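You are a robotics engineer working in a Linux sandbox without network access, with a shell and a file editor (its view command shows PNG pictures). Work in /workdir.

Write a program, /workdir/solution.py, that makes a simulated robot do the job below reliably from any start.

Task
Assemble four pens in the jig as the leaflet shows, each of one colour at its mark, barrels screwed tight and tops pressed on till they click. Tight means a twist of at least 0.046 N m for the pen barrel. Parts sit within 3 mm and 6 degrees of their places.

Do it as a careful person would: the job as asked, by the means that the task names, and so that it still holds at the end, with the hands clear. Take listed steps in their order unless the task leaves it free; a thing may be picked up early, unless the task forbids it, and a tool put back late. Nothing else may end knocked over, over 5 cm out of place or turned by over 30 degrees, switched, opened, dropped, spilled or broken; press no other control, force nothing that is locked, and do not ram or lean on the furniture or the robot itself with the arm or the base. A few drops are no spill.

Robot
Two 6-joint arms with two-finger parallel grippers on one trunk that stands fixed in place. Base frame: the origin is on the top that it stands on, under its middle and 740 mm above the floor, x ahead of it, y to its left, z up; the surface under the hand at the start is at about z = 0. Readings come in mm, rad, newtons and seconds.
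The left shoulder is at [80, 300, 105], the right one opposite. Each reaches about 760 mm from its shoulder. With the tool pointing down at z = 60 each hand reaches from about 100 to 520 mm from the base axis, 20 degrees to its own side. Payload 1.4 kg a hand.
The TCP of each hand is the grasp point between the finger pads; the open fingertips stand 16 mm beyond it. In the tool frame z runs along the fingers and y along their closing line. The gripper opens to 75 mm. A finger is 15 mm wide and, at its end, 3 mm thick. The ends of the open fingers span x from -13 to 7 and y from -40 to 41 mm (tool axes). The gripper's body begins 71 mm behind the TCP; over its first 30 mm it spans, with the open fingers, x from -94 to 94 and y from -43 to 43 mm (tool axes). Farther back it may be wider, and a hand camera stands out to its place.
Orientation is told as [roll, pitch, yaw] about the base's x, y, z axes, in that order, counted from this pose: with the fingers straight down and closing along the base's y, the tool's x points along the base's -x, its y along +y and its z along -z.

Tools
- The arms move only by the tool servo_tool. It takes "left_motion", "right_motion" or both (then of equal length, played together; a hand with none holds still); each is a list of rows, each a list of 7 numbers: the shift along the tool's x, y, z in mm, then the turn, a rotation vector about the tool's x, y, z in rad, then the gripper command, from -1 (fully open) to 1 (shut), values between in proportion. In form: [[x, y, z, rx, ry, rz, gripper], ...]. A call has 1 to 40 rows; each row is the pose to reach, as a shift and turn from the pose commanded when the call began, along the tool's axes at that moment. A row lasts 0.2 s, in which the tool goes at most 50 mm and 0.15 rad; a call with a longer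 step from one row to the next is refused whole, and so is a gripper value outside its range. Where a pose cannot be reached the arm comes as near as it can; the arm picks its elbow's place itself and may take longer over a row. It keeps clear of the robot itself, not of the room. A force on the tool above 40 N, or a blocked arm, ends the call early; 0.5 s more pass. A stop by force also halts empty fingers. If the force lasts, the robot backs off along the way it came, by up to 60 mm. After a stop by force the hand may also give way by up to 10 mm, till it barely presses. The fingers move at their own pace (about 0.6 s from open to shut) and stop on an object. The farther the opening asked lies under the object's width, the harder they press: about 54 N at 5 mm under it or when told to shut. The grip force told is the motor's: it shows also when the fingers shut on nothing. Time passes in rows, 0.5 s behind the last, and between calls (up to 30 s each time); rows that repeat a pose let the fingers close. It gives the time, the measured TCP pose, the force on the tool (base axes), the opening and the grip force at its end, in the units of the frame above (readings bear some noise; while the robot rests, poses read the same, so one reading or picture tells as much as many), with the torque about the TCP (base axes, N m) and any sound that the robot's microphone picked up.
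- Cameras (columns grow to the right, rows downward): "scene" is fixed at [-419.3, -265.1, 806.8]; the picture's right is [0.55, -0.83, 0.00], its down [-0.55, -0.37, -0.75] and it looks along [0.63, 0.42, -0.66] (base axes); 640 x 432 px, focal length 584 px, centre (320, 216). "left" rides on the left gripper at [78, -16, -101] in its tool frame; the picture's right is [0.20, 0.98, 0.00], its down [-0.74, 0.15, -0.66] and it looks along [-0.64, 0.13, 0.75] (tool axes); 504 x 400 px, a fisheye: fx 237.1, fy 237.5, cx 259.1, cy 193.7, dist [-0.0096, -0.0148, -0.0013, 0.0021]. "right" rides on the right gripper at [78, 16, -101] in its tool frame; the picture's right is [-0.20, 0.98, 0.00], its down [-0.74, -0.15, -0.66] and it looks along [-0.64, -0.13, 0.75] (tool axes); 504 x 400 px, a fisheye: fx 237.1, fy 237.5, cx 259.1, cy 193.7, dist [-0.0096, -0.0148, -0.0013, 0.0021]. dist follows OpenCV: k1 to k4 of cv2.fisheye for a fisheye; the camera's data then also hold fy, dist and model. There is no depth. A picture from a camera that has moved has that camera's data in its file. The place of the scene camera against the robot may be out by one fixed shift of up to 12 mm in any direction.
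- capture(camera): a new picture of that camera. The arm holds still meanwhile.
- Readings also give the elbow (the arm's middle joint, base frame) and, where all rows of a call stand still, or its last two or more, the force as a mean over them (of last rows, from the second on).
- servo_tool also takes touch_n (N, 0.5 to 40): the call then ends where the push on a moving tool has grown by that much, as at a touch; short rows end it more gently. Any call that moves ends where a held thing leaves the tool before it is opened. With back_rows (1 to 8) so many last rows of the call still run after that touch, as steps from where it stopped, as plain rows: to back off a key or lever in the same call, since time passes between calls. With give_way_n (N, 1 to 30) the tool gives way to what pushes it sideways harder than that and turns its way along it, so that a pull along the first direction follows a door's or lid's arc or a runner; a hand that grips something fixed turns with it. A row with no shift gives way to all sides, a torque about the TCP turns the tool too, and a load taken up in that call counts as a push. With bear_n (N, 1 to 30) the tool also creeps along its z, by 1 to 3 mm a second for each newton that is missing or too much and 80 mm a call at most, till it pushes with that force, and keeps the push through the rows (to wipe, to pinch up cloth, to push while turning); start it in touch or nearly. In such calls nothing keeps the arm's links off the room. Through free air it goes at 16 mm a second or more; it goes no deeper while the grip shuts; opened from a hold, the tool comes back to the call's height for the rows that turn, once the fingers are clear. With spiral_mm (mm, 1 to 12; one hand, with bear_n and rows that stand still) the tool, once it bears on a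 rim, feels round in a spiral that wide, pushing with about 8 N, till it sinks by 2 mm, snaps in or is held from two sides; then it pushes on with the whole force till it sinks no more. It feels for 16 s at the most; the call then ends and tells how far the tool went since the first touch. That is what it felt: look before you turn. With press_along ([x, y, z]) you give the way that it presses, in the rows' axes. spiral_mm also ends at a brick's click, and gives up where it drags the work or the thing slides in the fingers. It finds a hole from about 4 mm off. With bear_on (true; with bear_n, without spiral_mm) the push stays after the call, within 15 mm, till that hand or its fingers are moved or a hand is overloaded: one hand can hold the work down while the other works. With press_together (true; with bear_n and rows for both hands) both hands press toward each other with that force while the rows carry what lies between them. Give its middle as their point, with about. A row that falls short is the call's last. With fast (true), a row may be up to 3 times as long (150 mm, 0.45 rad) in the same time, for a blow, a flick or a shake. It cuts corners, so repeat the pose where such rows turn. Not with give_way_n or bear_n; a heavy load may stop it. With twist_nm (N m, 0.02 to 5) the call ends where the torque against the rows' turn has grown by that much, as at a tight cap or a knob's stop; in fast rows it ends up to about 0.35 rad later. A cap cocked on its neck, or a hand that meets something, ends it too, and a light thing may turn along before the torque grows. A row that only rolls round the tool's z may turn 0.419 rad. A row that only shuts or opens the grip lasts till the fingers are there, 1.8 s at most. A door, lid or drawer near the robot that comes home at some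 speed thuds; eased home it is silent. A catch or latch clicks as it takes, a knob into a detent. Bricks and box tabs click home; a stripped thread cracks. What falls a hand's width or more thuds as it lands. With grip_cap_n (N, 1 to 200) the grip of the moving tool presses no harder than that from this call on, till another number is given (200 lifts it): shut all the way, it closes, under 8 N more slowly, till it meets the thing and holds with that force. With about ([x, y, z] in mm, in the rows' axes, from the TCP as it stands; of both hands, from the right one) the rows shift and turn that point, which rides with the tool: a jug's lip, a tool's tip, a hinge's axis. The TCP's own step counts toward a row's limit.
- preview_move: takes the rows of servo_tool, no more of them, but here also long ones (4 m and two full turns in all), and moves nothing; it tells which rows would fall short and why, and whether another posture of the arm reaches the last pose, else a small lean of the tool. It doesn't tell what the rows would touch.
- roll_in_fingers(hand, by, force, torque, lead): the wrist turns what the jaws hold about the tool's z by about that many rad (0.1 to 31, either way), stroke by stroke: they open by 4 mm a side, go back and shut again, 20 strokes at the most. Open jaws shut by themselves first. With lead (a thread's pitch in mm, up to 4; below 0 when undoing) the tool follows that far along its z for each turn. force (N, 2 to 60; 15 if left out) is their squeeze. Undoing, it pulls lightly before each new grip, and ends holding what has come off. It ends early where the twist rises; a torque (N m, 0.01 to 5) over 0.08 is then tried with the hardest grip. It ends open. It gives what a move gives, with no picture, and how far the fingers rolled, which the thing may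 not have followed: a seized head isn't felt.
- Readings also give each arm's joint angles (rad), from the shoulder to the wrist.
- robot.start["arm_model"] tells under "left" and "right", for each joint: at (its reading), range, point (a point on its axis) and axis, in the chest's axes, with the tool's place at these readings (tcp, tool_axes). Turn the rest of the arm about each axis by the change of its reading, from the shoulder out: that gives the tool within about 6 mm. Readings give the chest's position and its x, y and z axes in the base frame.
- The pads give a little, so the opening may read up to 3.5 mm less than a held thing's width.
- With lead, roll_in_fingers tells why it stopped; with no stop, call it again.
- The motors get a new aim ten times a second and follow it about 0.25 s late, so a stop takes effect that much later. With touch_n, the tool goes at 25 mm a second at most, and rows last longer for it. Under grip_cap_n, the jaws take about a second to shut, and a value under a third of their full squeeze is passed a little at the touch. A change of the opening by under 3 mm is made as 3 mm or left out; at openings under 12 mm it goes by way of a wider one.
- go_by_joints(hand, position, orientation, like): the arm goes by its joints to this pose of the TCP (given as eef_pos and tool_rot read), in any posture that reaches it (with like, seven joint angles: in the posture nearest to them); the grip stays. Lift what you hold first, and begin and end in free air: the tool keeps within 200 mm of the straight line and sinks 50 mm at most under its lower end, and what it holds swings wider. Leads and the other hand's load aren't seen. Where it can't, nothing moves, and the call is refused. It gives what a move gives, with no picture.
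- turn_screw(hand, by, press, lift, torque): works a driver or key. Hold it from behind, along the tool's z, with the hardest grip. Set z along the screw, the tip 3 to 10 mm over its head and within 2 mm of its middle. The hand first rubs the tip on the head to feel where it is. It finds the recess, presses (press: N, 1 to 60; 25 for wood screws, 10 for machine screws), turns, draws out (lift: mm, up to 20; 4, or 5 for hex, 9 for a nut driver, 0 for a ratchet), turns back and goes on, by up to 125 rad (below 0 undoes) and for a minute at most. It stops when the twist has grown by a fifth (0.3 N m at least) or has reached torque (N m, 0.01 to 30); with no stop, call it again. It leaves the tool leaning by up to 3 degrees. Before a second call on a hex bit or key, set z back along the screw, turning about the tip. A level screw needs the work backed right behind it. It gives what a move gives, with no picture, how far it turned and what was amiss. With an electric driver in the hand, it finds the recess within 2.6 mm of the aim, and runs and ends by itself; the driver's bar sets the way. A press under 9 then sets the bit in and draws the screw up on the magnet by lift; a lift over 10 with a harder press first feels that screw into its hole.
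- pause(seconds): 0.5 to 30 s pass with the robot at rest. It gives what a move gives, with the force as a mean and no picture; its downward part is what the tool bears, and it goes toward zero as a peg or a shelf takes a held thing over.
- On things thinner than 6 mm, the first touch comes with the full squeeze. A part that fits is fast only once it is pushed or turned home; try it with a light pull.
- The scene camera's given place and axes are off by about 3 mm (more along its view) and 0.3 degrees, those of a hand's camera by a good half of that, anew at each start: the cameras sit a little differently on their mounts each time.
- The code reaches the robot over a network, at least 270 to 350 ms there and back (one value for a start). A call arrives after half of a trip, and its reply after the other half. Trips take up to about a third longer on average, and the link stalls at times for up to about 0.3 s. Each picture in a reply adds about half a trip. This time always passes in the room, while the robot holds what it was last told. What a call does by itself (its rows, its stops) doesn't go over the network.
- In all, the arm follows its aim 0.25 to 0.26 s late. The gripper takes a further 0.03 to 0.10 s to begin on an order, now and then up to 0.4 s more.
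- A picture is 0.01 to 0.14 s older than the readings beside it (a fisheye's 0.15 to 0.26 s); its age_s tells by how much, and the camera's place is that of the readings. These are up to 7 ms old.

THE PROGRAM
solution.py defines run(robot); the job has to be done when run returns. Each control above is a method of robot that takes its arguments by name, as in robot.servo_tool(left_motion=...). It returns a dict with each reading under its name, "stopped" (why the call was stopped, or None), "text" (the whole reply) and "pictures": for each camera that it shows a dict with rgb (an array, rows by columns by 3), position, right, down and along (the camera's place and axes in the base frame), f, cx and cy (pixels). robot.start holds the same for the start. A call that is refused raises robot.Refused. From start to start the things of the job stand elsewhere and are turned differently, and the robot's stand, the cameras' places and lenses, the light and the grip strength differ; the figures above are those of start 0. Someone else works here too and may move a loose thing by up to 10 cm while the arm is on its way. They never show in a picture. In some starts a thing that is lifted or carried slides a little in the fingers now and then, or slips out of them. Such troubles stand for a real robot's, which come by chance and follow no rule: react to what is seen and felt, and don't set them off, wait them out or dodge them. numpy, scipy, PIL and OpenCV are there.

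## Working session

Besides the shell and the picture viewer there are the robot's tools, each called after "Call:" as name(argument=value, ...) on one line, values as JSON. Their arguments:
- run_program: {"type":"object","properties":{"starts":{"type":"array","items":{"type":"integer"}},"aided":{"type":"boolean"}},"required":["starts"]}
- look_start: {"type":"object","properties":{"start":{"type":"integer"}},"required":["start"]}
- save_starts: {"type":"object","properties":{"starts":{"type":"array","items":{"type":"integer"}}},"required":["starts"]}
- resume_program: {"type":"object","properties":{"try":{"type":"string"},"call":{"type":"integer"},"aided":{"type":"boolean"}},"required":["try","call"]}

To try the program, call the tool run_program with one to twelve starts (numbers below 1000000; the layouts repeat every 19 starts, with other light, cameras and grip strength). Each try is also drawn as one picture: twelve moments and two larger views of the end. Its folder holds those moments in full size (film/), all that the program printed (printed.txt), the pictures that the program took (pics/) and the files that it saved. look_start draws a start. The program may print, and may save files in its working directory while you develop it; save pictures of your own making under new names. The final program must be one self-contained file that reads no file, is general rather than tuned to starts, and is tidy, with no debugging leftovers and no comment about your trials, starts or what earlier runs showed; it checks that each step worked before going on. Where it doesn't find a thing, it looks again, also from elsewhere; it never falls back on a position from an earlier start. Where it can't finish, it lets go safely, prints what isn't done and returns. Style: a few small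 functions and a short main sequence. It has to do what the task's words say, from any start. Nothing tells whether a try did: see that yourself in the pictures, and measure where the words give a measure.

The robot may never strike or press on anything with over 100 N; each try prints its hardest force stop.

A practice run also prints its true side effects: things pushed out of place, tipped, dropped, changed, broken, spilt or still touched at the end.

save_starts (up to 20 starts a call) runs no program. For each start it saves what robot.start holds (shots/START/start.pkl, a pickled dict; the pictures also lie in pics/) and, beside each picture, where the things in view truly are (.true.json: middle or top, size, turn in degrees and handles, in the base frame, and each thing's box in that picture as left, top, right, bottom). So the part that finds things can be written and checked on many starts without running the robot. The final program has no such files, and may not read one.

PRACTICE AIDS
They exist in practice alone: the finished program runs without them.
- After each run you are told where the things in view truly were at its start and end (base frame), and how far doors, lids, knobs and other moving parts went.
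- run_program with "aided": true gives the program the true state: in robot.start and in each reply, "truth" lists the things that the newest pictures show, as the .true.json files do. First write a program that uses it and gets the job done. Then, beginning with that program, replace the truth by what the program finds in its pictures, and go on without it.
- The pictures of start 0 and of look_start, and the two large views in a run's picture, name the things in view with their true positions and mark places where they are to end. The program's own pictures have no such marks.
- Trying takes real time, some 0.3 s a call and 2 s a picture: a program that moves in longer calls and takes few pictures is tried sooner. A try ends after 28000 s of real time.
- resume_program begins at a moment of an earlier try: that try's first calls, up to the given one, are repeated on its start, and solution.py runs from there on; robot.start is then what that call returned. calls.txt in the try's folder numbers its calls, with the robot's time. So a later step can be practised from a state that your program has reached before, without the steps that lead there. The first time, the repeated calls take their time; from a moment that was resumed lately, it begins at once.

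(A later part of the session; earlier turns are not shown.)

```bash
cd /workdir/dev && wc -l src/*.py hook.py dbg.py && cat src/1_geometry.py src/2_vision.py
```

```text
  177 src/1_geometry.py
  210 src/2_vision.py
  222 src/3_arm.py
  257 src/4_bench.py
  322 src/5_job.py
  128 hook.py
   60 dbg.py
 1376 total
"""Assembles four click pens in their jig: grips, refills, barrels, tops.

The arms' readings are too loose for these parts, so every picture is matched
against a model of the bench, which tells where the hands and parts truly are.
Lengths are in mm; poses are 4 x 4 matrices in the base frame.
"""
import itertools
from collections import namedtuple

import cv2
import numpy as np
from scipy.linalg import expm
from scipy.ndimage import map_coordinates
from scipy.optimize import least_squares
from scipy.spatial import ConvexHull
from scipy.spatial.transform import Rotation

COLOURS = ("blue", "red", "green", "black")
X, Y, Z = np.eye(3)
FINGERS_DOWN = np.diag([-1.0, 1.0, -1.0, 1.0])
inv, norm = np.linalg.inv, np.linalg.norm


class Trouble(Exception):
    """A step that did not work."""


# ---------------------------------------------------------------- geometry

def frame(position=(0, 0, 0), turn=(0, 0, 0)):
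    pose = np.eye(4)
    pose[:3, :3] = cv2.Rodrigues(np.array(turn, float))[0]
    pose[:3, 3] = position
    return pose


def frame_of(position, axes):
    return frame(position, Rotation.from_matrix(np.transpose(axes)).as_rotvec())


def turn_of(pose):
    return Rotation.from_matrix(pose[:3, :3]).as_rotvec()


def apply(pose, points):
    return np.asarray(points, float) @ pose[:3, :3].T + pose[:3, 3]


def wrap(angle, period=2 * np.pi):
    return (angle + period / 2) % period - period / 2


def bearing(vector):
    return np.arctan2(vector[1], vector[0])


def hinge(axis, point):
    """The twist that turns about a line."""
    return np.r_[axis, np.cross(point, axis)]


def slide(axis):
    return np.r_[0, 0, 0, axis]


def motion(twist):
    a, b, c, x, y, z = twist
    return expm(np.array([[0, -c, b, x], [c, 0, -a, y], [-b, a, 0, z], [0, 0, 0, 0]]))


def upright(point, heading):
    return frame(point, Z * heading)


def attitude(heading, tilt):
    """Fingers down, leaning out by tilt toward the compass direction heading."""
    return frame(turn=Z * heading) @ frame(turn=-Y * tilt) @ FINGERS_DOWN


# ---------------------------------------------------------------- shapes

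class Solid:
    """A convex piece of a body. The outline of a dark one is measured in pictures."""

    def __init__(self, points, dark=False):
        self.points, self.dark = np.array(points, float), dark
        self.planes = np.unique(ConvexHull(self.points).equations.round(4), axis=0)


def lathe(profile, dark=False, sides=20, at=(0, 0)):
    """A turned solid from its (radius, height) pairs."""
    angles = np.arange(sides) * 2 * np.pi / sides
    ring = np.c_[np.cos(angles), np.sin(angles)]
    return Solid([[*(at + radius * point), height] for radius, height in profile for point in ring], dark)


def rod(radius, low, high, **details):
    return lathe([(radius, low), (radius, high)], **details)


def block(xs, ys, zs, dark=False):
    return Solid(list(itertools.product(xs, ys, zs)), dark)


def hand_shape(opening):
    sections = [(15.5, 6.2, -5.8, 0.0, 0.0, 2.8, 2.2), (-11.2, 6.3, -29.4, 0.8, 0.9, 7.5, 5.0),
                (-52.0, 6.4, -66.5, 3.3, 3.6, 24.4, 15.0)]
    rings = [[[near, a, z], [far, b, z], [near, c, z], [far, d, z]]
             for z, near, far, a, b, c, d in sections]
    fingers = [Solid((np.array(lower + upper) + Y * opening / 2) * (1, side, 1), dark=True)
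               for side in (1, -1) for lower, upper in zip(rings, rings[1:])]
    roots = [block((-66, 7), side * (opening / 2 + np.array([2, 25])), (-66, -52)) for side in (1, -1)]
    return fingers + roots + [block((-94, 5), (-50, 50), (-100, -62)), rod(36, -190, -100, sides=8)]


SHAPES = {
    "grip": [rod(7.09, 16, 50, dark=True, sides=6), rod(4.7, 50, 60), lathe([(2, 0), (6, 16)], sides=8)],
    "refill": [rod(2.6, 53.7, 98, dark=True), rod(2.0, 0, 53.7, sides=8)],
    "barrel": [rod(6.33, 5, 70, dark=True), rod(7, 0, 5)],
    "top": [lathe([(6.35, 30), (6.35, 40), (5.4, 44)], dark=True), rod(3.3, 44, 54, sides=8),
            rod(3.5, 22, 30, sides=8), block((-1.5, 1.5), (-10, -6), (0, 40))],
    "mark": [block((-19, 19), (-6.63, 6.63), (0, 0.02), dark=True)],
}
FIXTURES = {
    "grip": [block((-100, 100), (-25, 25), (0, 28))],
    "refill": [block((-100, 100), (-25, 25), (0, 28))],
    "barrel": [block((-100, 100), (-16, 16), (0, 30))],
    "top": [block((-100, 100), (-6, 6), (0, 45))],
    "mark": [rod(16, 4, 34, at=(56 * k - 84, 28.8)) for k in range(4)]
    + [rod(3.85, 4, 5, dark=True, at=(x, 41.5)) for x in (-55.8, 55.8)],
}
# Each kind stands in a row of four: pitch, height of the feet, height of the colour in view.
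ROWS = {"grip": (50, 3, 40), "refill": (50, 3, 79), "barrel": (50, 3, 51),
        "top": (50, 15, 52), "mark": (56, 4.6, 4.6)}


class Body:
    def __init__(self, kind, colour, solids, pose):
        self.kind, self.colour, self.solids, self.pose = kind, colour, solids, pose

    def __str__(self):
        return f"{self.colour} {self.kind}"

    def point(self, height):
        return apply(self.pose, Z * height)

    def outside(self, other):
        """For each pair of solids, how far the other's lies beyond the best face of this one's."""
        corners = [apply(inv(self.pose) @ other.pose, solid.points) for solid in other.solids]
        return np.array([[(points @ solid.planes[:, :3].T + solid.planes[:, 3]).min(0).max()
                          for points in corners] for solid in self.solids])

    def gap(self, other):
        return np.maximum(self.outside(other), other.outside(self).T).min()


class Freedom:
    """Ways in which some bodies and cameras may be off together; each twist is one sigma long."""

    def __init__(self, members, twists):
        self.members, self.twists = members, np.transpose(twists)
        self.amount = np.zeros(len(twists))

    def move(self, step):
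        self.amount += step
        shift = motion(self.twists @ step)
        for member in self.members:
            member.pose = shift @ member.pose


def play_of(members, pose, shifts, turns):
    """Freedom to shift along and turn about the axes of a pose."""
    axes, origin = pose[:3, :3].T, pose[:3, 3]
    return Freedom(members, [slide(a) * s for a, s in zip(axes, shifts) if s]
                   + [hinge(a, origin) * s for a, s in zip(axes, turns) if s])


# ---------------------------------------------------------------- pictures

def colour_labels(rgb, strict=1.0):
    """Each pixel's index in COLOURS, or -1. Less strict, it takes pale and shiny ones too."""
    image = cv2.GaussianBlur(rgb.astype(np.float32), (0, 0), 0.8) + 4
    grey = image.mean(2)
    image /= np.median(image[grey > np.percentile(grey, 65)], axis=0)
    r, g, b = image.transpose(2, 0, 1)
    labels = np.full(grey.shape, -1)
    labels[image.max(2) < 0.42 ** strict] = 3
    labels[(b > 1.35 ** strict * g) & (b > 1.5 ** strict * r) & (b > 0.15)] = 0
    labels[(r > 1.7 ** strict * g) & (r > 1.6 ** strict * b) & (r > 0.2)] = 1
    labels[(g > 1.35 ** strict * r) & (g > 1.2 ** strict * b) & (g > 0.12)] = 2
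    return labels


def lookup(labels, pixels):
    return map_coordinates(labels, pixels.T[::-1], order=0, mode="nearest")


def silhouette(points, eye, spacing):
    """Points along the outline of a convex solid as seen from eye, and their directions."""
    rays = points - eye
    ahead = rays.mean(0) / norm(rays.mean(0))
    across = np.cross(ahead, (0.3, 0.5, 0.81))
    flat = np.c_[rays @ across, rays @ np.cross(ahead, across)] / (rays @ ahead)[:, None]
    corners = points[cv2.convexHull((1000 * flat).astype(np.float32), returnPoints=False).ravel()]
    sides = np.roll(corners, -1, axis=0) - corners
    lengths = norm(sides, axis=1)
    ends = np.r_[0, np.cumsum(lengths)]
    marks = np.arange(spacing / 2, ends[-1], spacing)
    side = np.searchsorted(ends, marks) - 1
    directions = sides[side] / lengths[side, None]
    return corners[side] + directions * (marks - ends[side])[:, None], directions


class View:
    """A fisheye picture, with the pose of its camera and the hand that carries it."""

    def __init__(self, picture, pose, hand):
        self.picture, self.pose, self.hand = picture, pose, hand
        self.focal = np.array([picture["f"], picture["fy"]])
        self.centre = np.array([picture["cx"], picture["cy"]])
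        self.lens = np.r_[picture["dist"][::-1], 1]
        self.ink = cv2.GaussianBlur(picture["rgb"].astype(np.float32), (0, 0), 0.6).min(2)
        self.labels, self.tints = colour_labels(picture["rgb"]), colour_labels(picture["rgb"], 0.55)

    def project(self, points):
        local = apply(inv(self.pose), points)
        radius = norm(local[..., :2], axis=-1, keepdims=True) + 1e-9
        angle = np.arctan2(radius, local[..., 2:])
        bent = angle * np.polyval(self.lens, np.minimum(angle, 1.5) ** 2)
        return local[..., :2] / radius * bent * self.focal + self.centre

    def rays(self, pixels):
        flat = (pixels - self.centre) / self.focal
        angle = bent = norm(flat, axis=-1, keepdims=True) + 1e-9
        for _ in range(8):
            angle = bent / np.polyval(self.lens, angle ** 2)
        return np.c_[flat / bent * np.sin(angle), np.cos(angle)] @ self.pose[:3, :3].T

    def drop(self, pixels, height):
        """Where the rays through these pixels cross a level plane."""
        rays = self.rays(pixels)
        return self.pose[:3, 3] + rays * (height - self.pose[2, 3]) / rays[:, 2:]

    def inside(self, pixels, margin=6):
        size = np.array(self.ink.shape[::-1])
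        return (((pixels > margin) & (pixels < size - 1 - margin)).all(-1)
                & (norm(pixels - self.centre, axis=-1) < 246 - margin))

    def crossings(self, points, body, solid, margin=0):
        """Where the lines from the camera (0) to some points (1) enter and leave a solid."""
        eye, ends = apply(inv(body.pose), self.pose[:3, 3]), apply(inv(body.pose), points)
        slope = (ends - eye) @ solid.planes[:, :3].T + 1e-9
        cross = (margin - solid.planes[:, :3] @ eye - solid.planes[:, 3]) / slope
        return np.where(slope < 0, cross, 0).max(1, initial=0), np.where(slope > 0, cross, np.inf).min(1)

    def visible(self, points, owners, bodies):
        """Which points of their (body, solid) owners show, with nothing in front and nothing dark behind."""
        clear = self.inside(self.project(points))
        for body in dict.fromkeys([*bodies, self.hand]):
            own = owners[:, 0] == id(body)
            for solid in body.solids:
                enter, leave = self.crossings(points, body, solid, np.where(own & (not solid.dark), -0.3, 0.8)[:, None])
                clear &= (enter >= np.minimum(leave, 3 if solid.dark else 1)) | (own & (owners[:, 1] == id(solid)))
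        return clear

    def overlap(self, part, bodies):
        """Of the pixels that the model or the picture gives to a part, the share that both do."""
        corners = self.project(apply(part.pose, np.vstack([solid.points for solid in part.solids])))
        (left, top), (right, bottom) = np.clip([corners.min(0) - 6, corners.max(0) + 6], 0, 2 * self.centre).round()
        pixels = np.mgrid[left:right, top:bottom].reshape(2, -1).T
        pixels = pixels[self.inside(pixels)]
        points = self.pose[:3, 3] + self.rays(pixels)
        depth, shown = np.full(len(pixels), np.inf), np.zeros(len(pixels))
        for body in dict.fromkeys([part, *bodies, self.hand]):
            for solid in body.solids:
                enter, leave = self.crossings(points, body, solid)
                nearer = enter < np.minimum(leave, depth)
                depth[nearer] = enter[nearer]
                shown[nearer] = solid.dark if body is part else -(solid.dark or body.kind == "hand")
        seen = (lookup(self.labels, pixels) == COLOURS.index(part.colour)) & (shown >= 0)
        return (seen & (shown > 0)).sum() / max((seen | (shown > 0)).sum(), 1)

    def features(self, targets, bodies, outline):
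        """Visible points of the targets' dark solids, on their outlines or inside them."""
        found = []
        for k, body in enumerate(targets):
            for solid in (s for s in body.solids if s.dark):
                corners = apply(body.pose, solid.points)
                points, directions = silhouette(corners, self.pose[:3, 3], 1.5 if outline else 8)
                if not outline:
                    points = 0.5 * points + 0.5 * corners.mean(0)
                found += [(p, d, k, (id(body), id(solid))) for p, d in zip(points, directions)]
        points, directions, index, owners = map(np.array, zip(*found))
        keep = self.visible(points, owners, bodies)
        return points[keep], directions[keep], index[keep]

    def edges(self, targets, bodies, reach):
        """Looks across the expected outlines for the step from a part to what is behind it."""
        points, directions, index = self.features(targets, bodies, outline=True)
        pixels = self.project(points)
        along = self.project(points + 0.01 * directions) - pixels
        along /= norm(along, axis=1, keepdims=True) + 1e-12
        outward = along[:, ::-1] * (1, -1)
        offsets = np.arange(-reach - 1.5, reach + 1.6, 0.5)
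        line = pixels[:, None] + outward[:, None] * offsets[:, None]
        ink = np.mean([map_coordinates(self.ink, (line + k * along[:, None]).T[::-1], order=1).T
                       for k in (-1, 0, 1)], axis=0)
        rise = ink[:, 4:] - ink[:, :-4]
        peak = np.argmax(rise[:, 1:-1], axis=1) + 1
        a, b, c = (rise[np.arange(len(rise)), peak + k] for k in (-1, 0, 1))
        offset = offsets[2:-2][peak] + 0.25 * (a - c) / np.minimum(a - 2 * b + c, -1e-6)
        pixels = pixels + outward * np.clip(offset, -reach, reach)[:, None]
        colours = np.array([COLOURS.index(body.colour) for body in targets])[index]
        good = ((b > 10) & (b >= a) & (b >= c) & (lookup(self.tints, pixels - 1.5 * outward) == colours)
                & (lookup(self.labels, pixels + 2.5 * outward) != colours))
        local = np.array([inv(body.pose) for body in targets])[index]
        local = np.einsum("nij,nj->ni", local, np.c_[points, np.ones(len(points))])
        return index[good], local[good], pixels[good], outward[good]

    def sensitivity(self, points, index, targets, freedoms):
        """Pixel shift of each point for one sigma of each freedom."""
        pixels = self.project(points)
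        slope = np.stack([self.project(points + 0.01 * a) - pixels for a in (X, Y, Z)], -1) / 0.01
        wrench = np.concatenate([np.cross(points[:, None], slope), slope], -1)
        signs = [np.array([(t in f.members) - (self in f.members) for t in targets]) for f in freedoms]
        return np.concatenate([wrench @ f.twists * sign[index, None, None]
                               for f, sign in zip(freedoms, signs)], -1)

    def distances(self):
        """For each colour, how far each pixel lies from its patches; below zero within them."""
        def spread(mask):
            return cv2.distanceTransform(mask.astype(np.uint8), cv2.DIST_L2, 5)
        return np.array([np.minimum(spread(self.labels != k), 10) - np.minimum(spread(self.labels == k), 2)
                         for k in range(4)])


def advance(freedoms, step):
    for freedom in freedoms:
        freedom.move(step[:len(freedom.amount)])
        step = step[len(freedom.amount):]


def align(views, targets, bodies, freedom):
    """Rough fit: searches one freedom at random till the targets lie on patches of their colours."""
    colours = np.array([COLOURS.index(body.colour) for body in targets])
    marks = []
    for view in views:
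        points, _, index = view.features(targets, bodies, outline=False)
        marks.append((view.project(points), view.sensitivity(points, index, targets, [freedom]),
                      colours[index], view.distances()))
    random = np.random.default_rng(0)
    best = np.zeros((1, len(freedom.amount)))
    for spread in 1.3 * 0.6 ** np.arange(6):
        trials = best[random.integers(len(best), size=800)]
        trials = np.r_[best, trials + spread * random.normal(size=trials.shape)]
        cost = 2 * ((freedom.amount + trials) ** 2).sum(1)
        for pixels, slopes, colour, distances in marks:
            column, row = np.moveaxis(pixels[..., None] + slopes @ trials.T, 1, 0)
            layer = np.broadcast_to(colour[:, None], row.shape)
            cost += map_coordinates(distances, [layer, row, column], order=1, mode="nearest").sum(0)
        best = trials[np.argsort(cost)[:12]]
    freedom.move(best[0])


def fit(views, targets, bodies, freedoms, reaches=(5, 3, 2)):
    """Fine fit: moves the freedoms till the outlines lie on the pictures' edges.

    Returns how many edge points bear out each target."""
    for reach in reaches:
        edges = [view.edges(targets, bodies, reach) for view in views]
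        for _ in range(4):
            poses = np.array([body.pose for body in targets])
            slopes, misses = [], []
            for view, (index, local, pixels, outward) in zip(views, edges):
                points = np.einsum("nij,nj->ni", poses[index], local)[:, :3]
                slope = view.sensitivity(points, index, targets, freedoms)
                slopes.append(np.einsum("ni,nik->nk", outward, slope))
                misses.append(((pixels - view.project(points)) * outward).sum(1))
            slopes, misses = np.vstack(slopes), np.concatenate(misses)
            slopes = np.c_[slopes, np.full(len(misses), 0.2)]  # blur widens or narrows all outlines
            weighted = slopes.T * 2 / (1 + (4 * misses / reach) ** 2)
            amounts = np.concatenate([f.amount for f in freedoms] + [[0]])
            advance(freedoms, np.linalg.solve(weighted @ slopes + np.eye(len(amounts)),
                                              weighted @ misses - amounts))
    index = np.concatenate([e[0] for e in edges])
    return dict(zip(targets, np.bincount(index, np.exp(-(misses / 0.8) ** 2), len(targets))))
```

```bash
cd /workdir/dev && cat src/3_arm.py src/4_bench.py
```

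```text
# ---------------------------------------------------------------- arms

FRICTION = np.array([12, 20, -25, 18, 11, -13]) / 1000  # how far each joint trails its command, rad
STIFFNESS = np.array([80, 80, 80, 10, 10, 10]) * 1000  # N mm per rad
WRIST_LAG = np.array([0, 0, 0, 0.6, 0.6, 0.6])  # rows by which the wrist is later than the arm
STRETCHED = 0.7  # the elbow's angle at which the arm is as good as straight
OPEN = 75
PINCH = frame(8 * Z)  # the middle of the pads, in the tool's frame


class Arm:
    """One arm. Its true joint angles are its readings plus an offset that the pictures tell."""

    def __init__(self, robot, side):
        self.robot, self.side = robot, side
        model = robot.start["arm_model"][side]
        chest = frame_of(robot.start["chest position"], robot.start["chest axes"])
        self.used = [k for k, axis in enumerate(model["axis"]) if any(axis)]
        axes = np.array(model["axis"])[self.used] @ chest[:3, :3].T
        self.axes = axes / norm(axes, axis=1, keepdims=True)
        self.pivots = apply(chest, model["point"])[self.used]
        self.rest = np.array(model["at"])[self.used]
        self.limits = np.array(model["range"])[self.used].T
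        self.rest_pose = chest @ frame_of(model["tcp"], model["tool_axes"])
        self.offset, self.doubt = np.zeros(6), 0.04
        self.outward = np.sign(self.pivots[0, 1])
        self.opening, self.held, self.hold, self.heard = OPEN, None, None, ""
        self.read(robot.start)
        self.resync()
        self.nominal_mount = inv(self.command) @ self.camera_pose(robot.start["pictures"][side])
        self.mount = self.nominal_mount

    def forward(self, joints):
        """The tool's pose, and each joint's twist."""
        pose, twists = np.eye(4), []
        for axis, pivot, angle in zip(self.axes, self.pivots, joints - self.rest):
            twists.append(hinge(pose[:3, :3] @ axis, apply(pose, pivot)))
            pose = pose @ frame(pivot, axis * angle) @ frame(-pivot)
        return pose @ self.rest_pose, np.array(twists)

    def inverse(self, pose, joints=None):
        if joints is None:
            joints = self.rest + np.array([-self.heading(pose), 0, 0, 0, 0, wrap(bearing(-pose[:, 0]) - self.heading(pose))])
        for _ in range(40):
            now, twists = self.forward(joints)
            turn = turn_of(pose @ inv(now))
            error = np.r_[turn, pose[:3, 3] - now[:3, 3] - np.cross(turn, now[:3, 3])]
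            step = np.linalg.lstsq(twists.T, error, rcond=None)[0]
            joints = joints + step / max(1, abs(step).max() / 0.4)
            if abs(step).max() < 1e-4:
                return wrap(joints)
        return joints + np.inf

    def margin(self, pose):
        """How far, at a true pose, the joints stay from their limits and the camera from the arm's foot."""
        joints = self.inverse(pose) - self.offset
        camera = (pose @ self.mount)[:3, 3]
        foot = norm(camera - (*self.pivots[0, :2], min(camera[2], self.pivots[1, 2]))) - 85
        return min((joints - self.limits[0]).min(), (self.limits[1] - joints).min(), joints[2] - STRETCHED, foot / 150)

    def reach(self, pose, joints=None):
        """The joint command for a true pose."""
        joints = self.inverse(pose, joints)
        if not np.isfinite(joints).all():
            raise Trouble(f"the {self.side} arm cannot reach that far")
        return np.clip(joints - self.offset, self.limits[0] + 0.03, self.limits[1] - 0.03)

    @staticmethod
    def camera_pose(picture):
        return frame_of(picture["position"], [picture[k] for k in ("right", "down", "along")])

    def listen(self, reply):
        self.heard += "".join(line for line in reply.get("text", "").splitlines() if line.startswith("heard"))
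        return reply

    def read(self, reply):
        self.reply = self.listen(reply)
        turn = Rotation.from_euler("xyz", reply[self.side + "_tool_rot"]).as_rotvec()
        self.joints = self.inverse(frame(reply[self.side + "_eef_pos"], turn) @ FINGERS_DOWN,
                                   np.array(reply[self.side + "_joint angles"])[self.used])
        self.width = reply[self.side + "_grip_width"]

    @property
    def pose(self):
        return self.forward(self.joints + self.offset)[0]

    @property
    def aimed_pose(self):
        return self.forward(self.aim + self.offset)[0]

    def view(self):
        picture = self.listen(self.robot.capture(camera=self.side))["pictures"][self.side]
        view = View(picture, self.pose @ self.mount, Body("hand", "black", hand_shape(self.width), self.pose))
        view.arm, view.joints = self, self.joints
        return view

    def looseness(self, view):
        """The freedom of a view, and of what its hand holds, through the joints' offsets."""
        twists = self.forward(view.joints + self.offset)[1]
        return Freedom([view, view.hand] + [self.held] * bool(self.held), twists * self.doubt)

    def learn(self, view):
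        self.offset = self.inverse(view.hand.pose, view.joints + self.offset) - view.joints

    def calibrate(self, views):
        """Finds the camera's place on the hand from the outline of the open fingers."""
        hand = Body("hand", "black", hand_shape(OPEN), np.eye(4))
        seen = [View(view.picture, self.mount, hand) for view in views]
        fit(seen, [hand], [], [play_of(seen, self.mount, [2] * 3, [0.002] * 3)], (10, 7, 4, 3, 2))
        self.mount = seen[0].pose
        for view in views:
            view.pose = view.hand.pose @ self.mount

    def play(self, path, **options):
        """Runs through joint commands, one a row. False if the robot cut them short."""
        for first in range(0, len(path), 40):
            poses = [self.forward(joints)[0] for joints in path[first:first + 40]]
            steps = [inv(self.command) @ pose for pose in poses]
            rows = [np.r_[s[:3, 3], turn_of(s), 1 - 2 * self.opening / OPEN].tolist() for s in steps]
            self.read(self.robot.servo_tool(**{self.side + "_motion": rows}, **options))
            self.command, self.aim = poses[-1], path[first:first + 40][-1]
            if self.reply["stopped"] or "out of reach" in self.reply["text"]:
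                self.resync()
                return False
        return True

    def resync(self):
        """After a move that the robot steered itself, the command is taken to be where the arm is."""
        self.command, self.aim, self.settled = self.forward(self.joints)[0], self.joints, 0

    def through(self, poses):
        """Joint commands for a series of true poses."""
        path = [self.aim]
        for pose in poses:
            path.append(self.reach(pose, path[-1] + self.offset))
        return path[1:]

    def line(self, pose, pace=25, swing=0.08):
        """Joint commands along the straight line to a true pose, in steps of mm and rad."""
        start = self.aimed_pose
        step = inv(start) @ pose
        count = int(max(norm(step[:3, 3]) / pace, norm(turn_of(step)) / swing)) + 1
        return self.through(start @ frame(step[:3, 3] * share, turn_of(step) * share)
                            for share in np.arange(1, count + 1) / count)

    def arc(self, pose):
        """Joint commands that go evenly to a true pose; they stay within the joints' limits."""
        goal = self.reach(pose)
        twists = self.forward(self.aim)[1]
        sweep = abs(goal - self.aim)
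        reach = norm(twists[:, 3:] + np.cross(twists[:, :3], self.command[:3, 3]), axis=1)
        count = int(max(sweep @ reach / 36, norm(sweep) / 0.07)) + 1
        return list(np.linspace(self.aim, goal, count + 1)[1:])

    def lead(self, path):
        """A path's commands, each ahead by as much as the moving joints trail."""
        steps = np.diff([self.aim] + path, axis=0)
        pace = abs(steps).max(1, keepdims=True) + 1e-4
        return list(path + 0.75 * abs(FRICTION) * np.clip(steps / pace * 10, -1, 1))

    def follow(self, commands, **options):
        if not self.play(commands, **options):
            raise Trouble(f"the {self.side} arm did not get through: {self.reply['stopped'] or 'out of reach'}")

    def move(self, path, shake=0.0, rest=2):
        commands = self.lead(path)
        commands += commands[-1:] * rest
        self.follow([q + FRICTION * shake * (-1) ** (k // 2) for k, q in enumerate(commands)] + path[-1:])

    def settle(self, path, swings=12):
        """Follows a path and ends in a dying shake, which works the joints' friction off."""
        sizes = np.linspace(1.3, 0.6, swings) * (-1) ** np.arange(swings)
        self.follow(self.lead(path) + [path[-1] + FRICTION * size for size in np.repeat(sizes, 2)] + path[-1:])
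        self.settled += 1
        self.command = self.forward(self.aim + (self.joints - self.aim) / min(self.settled, 4))[0]

    def grip(self, opening, force=200):
        self.opening = opening
        self.play([self.aim] * (3 if opening else 9), grip_cap_n=force)

    def lift(self, height, pace):
        self.move(self.line(frame(height * Z) @ self.aimed_pose, pace), rest=1)

    def roll(self, pose, swing, opening, force=200):
        """Sets the fingers, then rolls the tool to a pose. Returns the twist that holds the last joint back."""
        self.opening = opening
        path = self.line(pose, swing=swing)
        commands = self.lead(path)
        early = list(commands + WRIST_LAG * np.diff([self.aim] + path, axis=0))
        self.follow([self.aim] * (2 if opening else 6) + early + commands[-1:] * 4, fast=True, grip_cap_n=force)
        self.aim = path[-1]
        return (STIFFNESS * (self.aim - self.joints) * np.sign(path[-1] - path[0]))[5] / 1000

    def press(self, joints, force):
        """From a posture, bears straight down on the pads' middle with so many newtons."""
        pose, twists = self.forward(joints + self.offset)
        lever = (twists[:, 3:] + np.cross(twists[:, :3], (pose @ PINCH)[:3, 3]))[:, 2]
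        goal = joints - force * lever / STIFFNESS
        self.follow(list(np.linspace(self.aim, goal, 6)[1:]) + [goal] * 3)

    def heading(self, pose):
        """The compass direction from the arm's base to a pose."""
        return bearing(pose[:3, 3] - self.pivots[0])

    def raised(self, pose, height):
        """The tool over a pose at some height, leaning out as far as it must to get there."""
        axis = frame(turn=Z * self.heading(pose))[:3, 1]
        for lean in np.arange(0, 0.9, 0.04):
            above = frame(turn=-axis * lean) @ pose
            above[:3, 3] = *pose[:2, 3], max(height, pose[2, 3])
            if self.margin(above) > 0.06:
                return above
        raise Trouble(f"the {self.side} arm cannot reach over {pose[:2, 3].round()}")

    def travel(self, pose, height):
        """Up to a height, over, and down to a pose."""
        start = self.aimed_pose
        for stop in self.raised(start, height), self.raised(pose, height), pose:
            if not np.allclose(stop, self.aimed_pose, atol=0.02):
                self.move(self.arc(stop), rest=1)


# ---------------------------------------------------------------- finding things

# Where the left hand looks from (x, y, z, heading); the right one does so mirrored.
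VIEWPOINTS = [(205, 105, 160, 0), (195, 200, 165, 0), (215, 320, 165, 0), (270, 170, 160, -0.6),
              (280, 80, 160, 0), (280, 260, 170, 0), (175, 120, 160, 0), (290, 350, 170, -0.2)]
ROOM = 215  # kept between the two hands
CROSSING = 240  # how far a hand may go over to the other one's side


def patches(view, colour):
    """The middles of a colour's patches."""
    _, _, stats, middles = cv2.connectedComponentsWithStats((view.labels == colour).astype(np.uint8))
    return middles[1:][stats[1:, cv2.CC_STAT_AREA] >= 20]


def make_row(kind, pose, colours):
    """A rack or the jig, followed by the four things in it."""
    pitch, foot, _ = ROWS[kind]
    return [Body("fixture", "black", FIXTURES[kind], pose)] + [
        Body(kind, colour, SHAPES[kind], pose @ frame((pitch * (k - 1.5), 0, foot)))
        for k, colour in enumerate(colours)]


def row_guesses(view, kind):
    """Rows that a blue, a red and a green patch at the right spacing may belong to."""
    pitch, _, height = ROWS[kind]
    spots = [view.drop(patches(view, k), height)[:, :2] @ (1, 1j) for k in range(3)]
    for trio in itertools.product(*[s[(abs(s) < 650) & (s.real > 50)] for s in spots]):
        trio = np.array(trio)
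        for slots in itertools.permutations(range(4), 3):
            places = pitch * (np.array(slots) - 1.5)
            spread = places - places.mean()
            direction = spread @ trio / (spread @ spread)
            middle = trio.mean() - direction * places.mean()
            forward = -direction.imag if kind == "mark" else direction.real
            if forward > 0 and abs(abs(direction) - 1) < 0.2 and abs(middle + direction * places - trio).max() < 6:
                colours = [COLOURS[slots.index(k)] if k in slots else "black" for k in range(4)]
                yield make_row(kind, frame((middle.real, middle.imag, 0), Z * np.angle(direction)), colours)


def likeness(view, row):
    """How well a row, moved within the camera's doubt, matches the picture: 0 to 1."""
    freedom = play_of(row, row[0].pose, (3, 3, 10), (0.03, 0.05, 0.03))
    align([view], row[1:], row, freedom)
    support = fit([view], row[1:], row, [freedom], (4, 2))
    counts = np.bincount(view.features(row[1:], row, outline=True)[2], minlength=4)
    shares = [support[body] / max(count, 15) * view.overlap(body, row) for body, count in zip(row[1:], counts)]
    centre = row[0].pose[:3, 3]
    level = frame(centre - (centre - view.pose[:3, 3]) * centre[2] / (centre[2] - view.pose[2, 3]),
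                  Z * bearing(row[0].pose[:, 0])) @ inv(row[0].pose)
    for body in row:
        body.pose = level @ body.pose
    return np.mean(shares) * (min(shares) > 0.08)


def sightings(view, kinds):
    """The rows that a view may show, each with its likeness."""
    guesses = [row for kind in kinds for row in row_guesses(view, kind)
               if norm((row[0].pose - view.pose)[:2, 3]) < 300]
    return [(score, row) for row in guesses if (score := likeness(view, row)) > 0.32]


def best_rows(guesses, known=()):
    """Adds to the known rows one of each other kind, the likeliest first, no two in the same place."""
    rows = dict(known)
    for _, row in sorted(guesses, key=lambda guess: -guess[0]):
        gaps = [apply(inv(other[0].pose), row[0].pose[:3, 3])[:2] for other in rows.values()]
        if all(abs(gap / (120, 36)).max() > 1 for gap in gaps):
            rows.setdefault(row[1].kind, row)
    return rows


def find_hold(view, views, bodies):
    """Looks for a held part where it may have slid or tipped in the fingers; returns the play that it has there."""
    part = view.arm.held
    fit([view], [part], bodies, [play_of([part], part.pose, (0, 0, 3), ())], (16, 8))
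    freedom = play_of([part], view.hand.pose @ PINCH, (1, 0.3, 1), (0.015, 0.05, 0.02))
    align(views, [part], bodies, freedom)
    fit([view], [part], bodies, [play_of([part], part.pose, (0, 0, 3), ())], (16, 8))
    return freedom


class Bench:
    """Both arms, and where everything is as far as the pictures have told."""

    def __init__(self, robot):
        self.arms = [Arm(robot, "left"), Arm(robot, "right")]
        self.rows = {}
        self.pens = {colour: [] for colour in COLOURS}
        self.wobbles = {colour: [] for colour in COLOURS}

    @property
    def bodies(self):
        return [body for row in self.rows.values() for body in row]

    @property
    def landmarks(self):
        held = [arm.held for arm in self.arms]
        return [body for body in self.bodies if body not in held]

    def part(self, kind, colour):
        return next(body for body in self.rows[kind][1:] if body.colour == colour)

    def socket(self, colour):
        """The pose of the socket behind a colour's mark, at the height of the table."""
        return self.part("mark", colour).pose @ frame((0, 28.8, -ROWS["mark"][1]))

    def other(self, arm):
        return self.arms[arm is self.arms[0]]

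    def holder(self, part):
        return next((arm for arm in self.arms if arm.held is part), None)

    def at_pen(self, part):
        return norm((part.pose - self.socket(part.colour))[:2, 3]) < 15

    def by_distance(self, pose):
        return sorted(self.arms, key=lambda arm: norm(pose[:2, 3] - arm.pivots[0, :2]))

    def clearance(self, arm):
        """The height at which a hand, with what it holds, passes over everything."""
        tops = [apply(body.pose, solid.points)[:, 2].max() for body in self.landmarks for solid in body.solids]
        return max(tops, default=120) + 20 + (norm(arm.hold[:3, 3]) if arm.held else 18)

    def has_room(self, pose, opening, part):
        """Whether a hand at a pose is clear of the fixtures, and well clear of all parts but one."""
        hand = Body("hand", "black", hand_shape(opening), pose)
        return all(hand.gap(body) > 4 * (body.kind != "fixture") for body in self.landmarks if body is not part)

    def stand_by(self, arm, pose):
        """Sets a hand beside a place, out of the other's way, with its camera on that place."""
        x, y, z = pose[:3, 3]
        spot = np.array([min(x + 20, 300), y + ROOM * arm.outward, np.clip(z + 50, self.clearance(arm), 190)])
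        if norm(spot - arm.aimed_pose[:3, 3]) > 15:
            arm.travel(frame(spot) @ attitude(-0.55 * arm.outward, 0.35), self.clearance(arm))

    def park(self, arm):
        arm.travel(frame((240, 280 * arm.outward, 190)) @ attitude(0, 0.3), self.clearance(arm))

    def go(self, arm, pose):
        """Takes a hand over everything to a pose; the other one makes room first."""
        other = self.other(arm)
        if (other.aimed_pose[1, 3] - pose[1, 3]) * other.outward < ROOM - 15:
            self.stand_by(other, pose)
        arm.travel(pose, self.clearance(arm))

    def survey(self):
        """Finds the jig and the racks, looking from more places while any is missing."""
        views = []
        for number, (x, y, z, heading) in enumerate(VIEWPOINTS):
            for arm in self.arms:
                self.go(arm, frame((x, y * arm.outward, z)) @ attitude(heading * arm.outward, 0.2))
                views.append(arm.view())
                arm.calibrate([view for view in views if view.arm is arm])
            if number >= 2 and self.chart(views):
                self.find_hexagons(views)
                return self.centre(views)
        raise Trouble("could not find the jig and all four racks")

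    def chart(self, views):
        """Ties the views together by the rows that they share, adding each row as it comes up."""
        rough = best_rows([guess for view in views for guess in sightings(view, ROWS)])
        self.rows = {}
        for number, view in enumerate(views * 2):
            view.hand.pose = view.arm.forward(view.joints + view.arm.offset)[0]
            view.pose = view.hand.pose @ view.arm.mount
            if self.rows:
                align([view], self.bodies, self.bodies, view.arm.looseness(view))
                fit([view], self.bodies, self.bodies, [view.arm.looseness(view)])
            guesses = [(score, row) for score, row in sightings(view, [kind for kind in rough if kind not in self.rows])
                       if norm((row[0].pose - rough[row[1].kind][0].pose)[:2, 3]) < 40]
            self.rows = best_rows(guesses, self.rows)
            if self.rows:
                self.adjust(views[:number + 1])
                view.arm.learn(view)
                view.arm.doubt = 0.02
        return len(self.rows) == len(ROWS)

    def adjust(self, views):
        rows = [play_of(row, row[0].pose, (10, 10, 0), (0, 0, 0.05)) for row in self.rows.values()]
        leans = [play_of([part], part.pose, (0.3, 0.3, 0), (0.02, 0.02, 0)) for part in self.rows.get("refill", [])[1:]]
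        fit(views, self.bodies, self.bodies, [v.arm.looseness(v) for v in views] + rows + leans, (7, 5, 3, 2))

    def find_hexagons(self, views):
        """How each grip is turned shows in its width from different sides."""
        for grip in self.rows.get("grip", [])[1:]:
            start, results = grip.pose, []
            for angle in np.radians(np.arange(0, 60, 12)):
                grip.pose = start @ frame(turn=Z * angle)
                freedom = play_of([grip], grip.pose, (0.3, 0.3, 0), (0, 0, 0.2))
                results.append((fit(views, [grip], self.bodies, [freedom], (2, 2))[grip], grip.pose))
            grip.pose = max(results, key=lambda result: result[0])[1]

    def centre(self, views):
        """Shifts the whole map to where each arm's joint offsets come out most alike in all views."""
        def shift(x):
            return frame((x[0], x[1], 0), Z * x[2] / 300)

        def misfit(x):
            offsets = [np.array([arm.inverse(shift(x) @ v.hand.pose, v.joints) - v.joints
                                 for v in views if v.arm is arm]) for arm in self.arms]
            return np.concatenate([(o - 0.9 * o.mean(0)).ravel() for o in offsets])

        best = shift(least_squares(misfit, np.ones(3), diff_step=0.01).x)
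        for thing in self.bodies + views + [view.hand for view in views]:
            thing.pose = best @ thing.pose
        for view in views:
            view.arm.learn(view)
            view.arm.doubt = 0.012

    def seat(self, part, height):
        """Notes that a part is in its pen, which has some play in its socket, as the part has in the pen."""
        pen, socket = self.pens[part.colour], self.socket(part.colour)
        base = pen[0].pose if pen else socket
        part.pose = base @ upright(Z * (height - base[2, 3]), bearing((inv(base) @ part.pose)[:, 0]))
        if part not in pen:
            pen.append(part)
        if len(pen) == 1:
            self.wobbles[part.colour] = [play_of(pen, socket @ frame(20 * Z), (0.3, 0.3, 0), (0.025, 0.025, 0))]
        else:
            lean = 0.025 if part.kind == "refill" else 0.012
            self.wobbles[part.colour][1:] = [play_of([part], part.pose, (0.2, 0.2, 0), (lean, lean, 0))]

    def unseat(self, part, rise):
        self.pens[part.colour].remove(part)
        del self.wobbles[part.colour][-1]
        part.pose = frame(rise * Z) @ part.pose

    def match(self, part, pose):
        """How well the latest views show a part at a pose: 0 to 1."""
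        near = [body for body in self.bodies if body is not part and norm((body.pose - pose)[:2, 3]) < 130]
        guess = Body(part.kind, part.colour, part.solids, pose)
        return np.mean([view.overlap(guess, near + [other.hand for other in self.views]) for view in self.views])

    def look(self, arms, colour, loose=()):
        """Takes a picture with each arm; updates the arms, what they hold, the pens and the loose freedoms."""
        views = [arm.view() for arm in arms]
        bodies = self.bodies + [view.hand for view in views]
        holders = [view for view in views if view.arm.held]
        for view in holders:
            view.arm.held.pose = view.hand.pose @ view.arm.hold
        freedoms = [view.arm.looseness(view) for view in views]
        for view, freedom in zip(views, freedoms):
            align([view], self.landmarks, bodies, freedom)
        if len(self.pens[colour]) > 1:
            for wobble in self.wobbles[colour]:
                align(views, self.pens[colour], bodies, wobble)
        for view in holders:
            freedoms.append(find_hold(view, views, bodies))
        self.support = fit(views, self.bodies, bodies, [*freedoms, *sum(self.wobbles.values(), []), *loose])
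        for view in views:
            view.arm.learn(view)
        for view in holders:
            view.arm.hold = inv(view.hand.pose) @ view.arm.held.pose
        self.views = views
```

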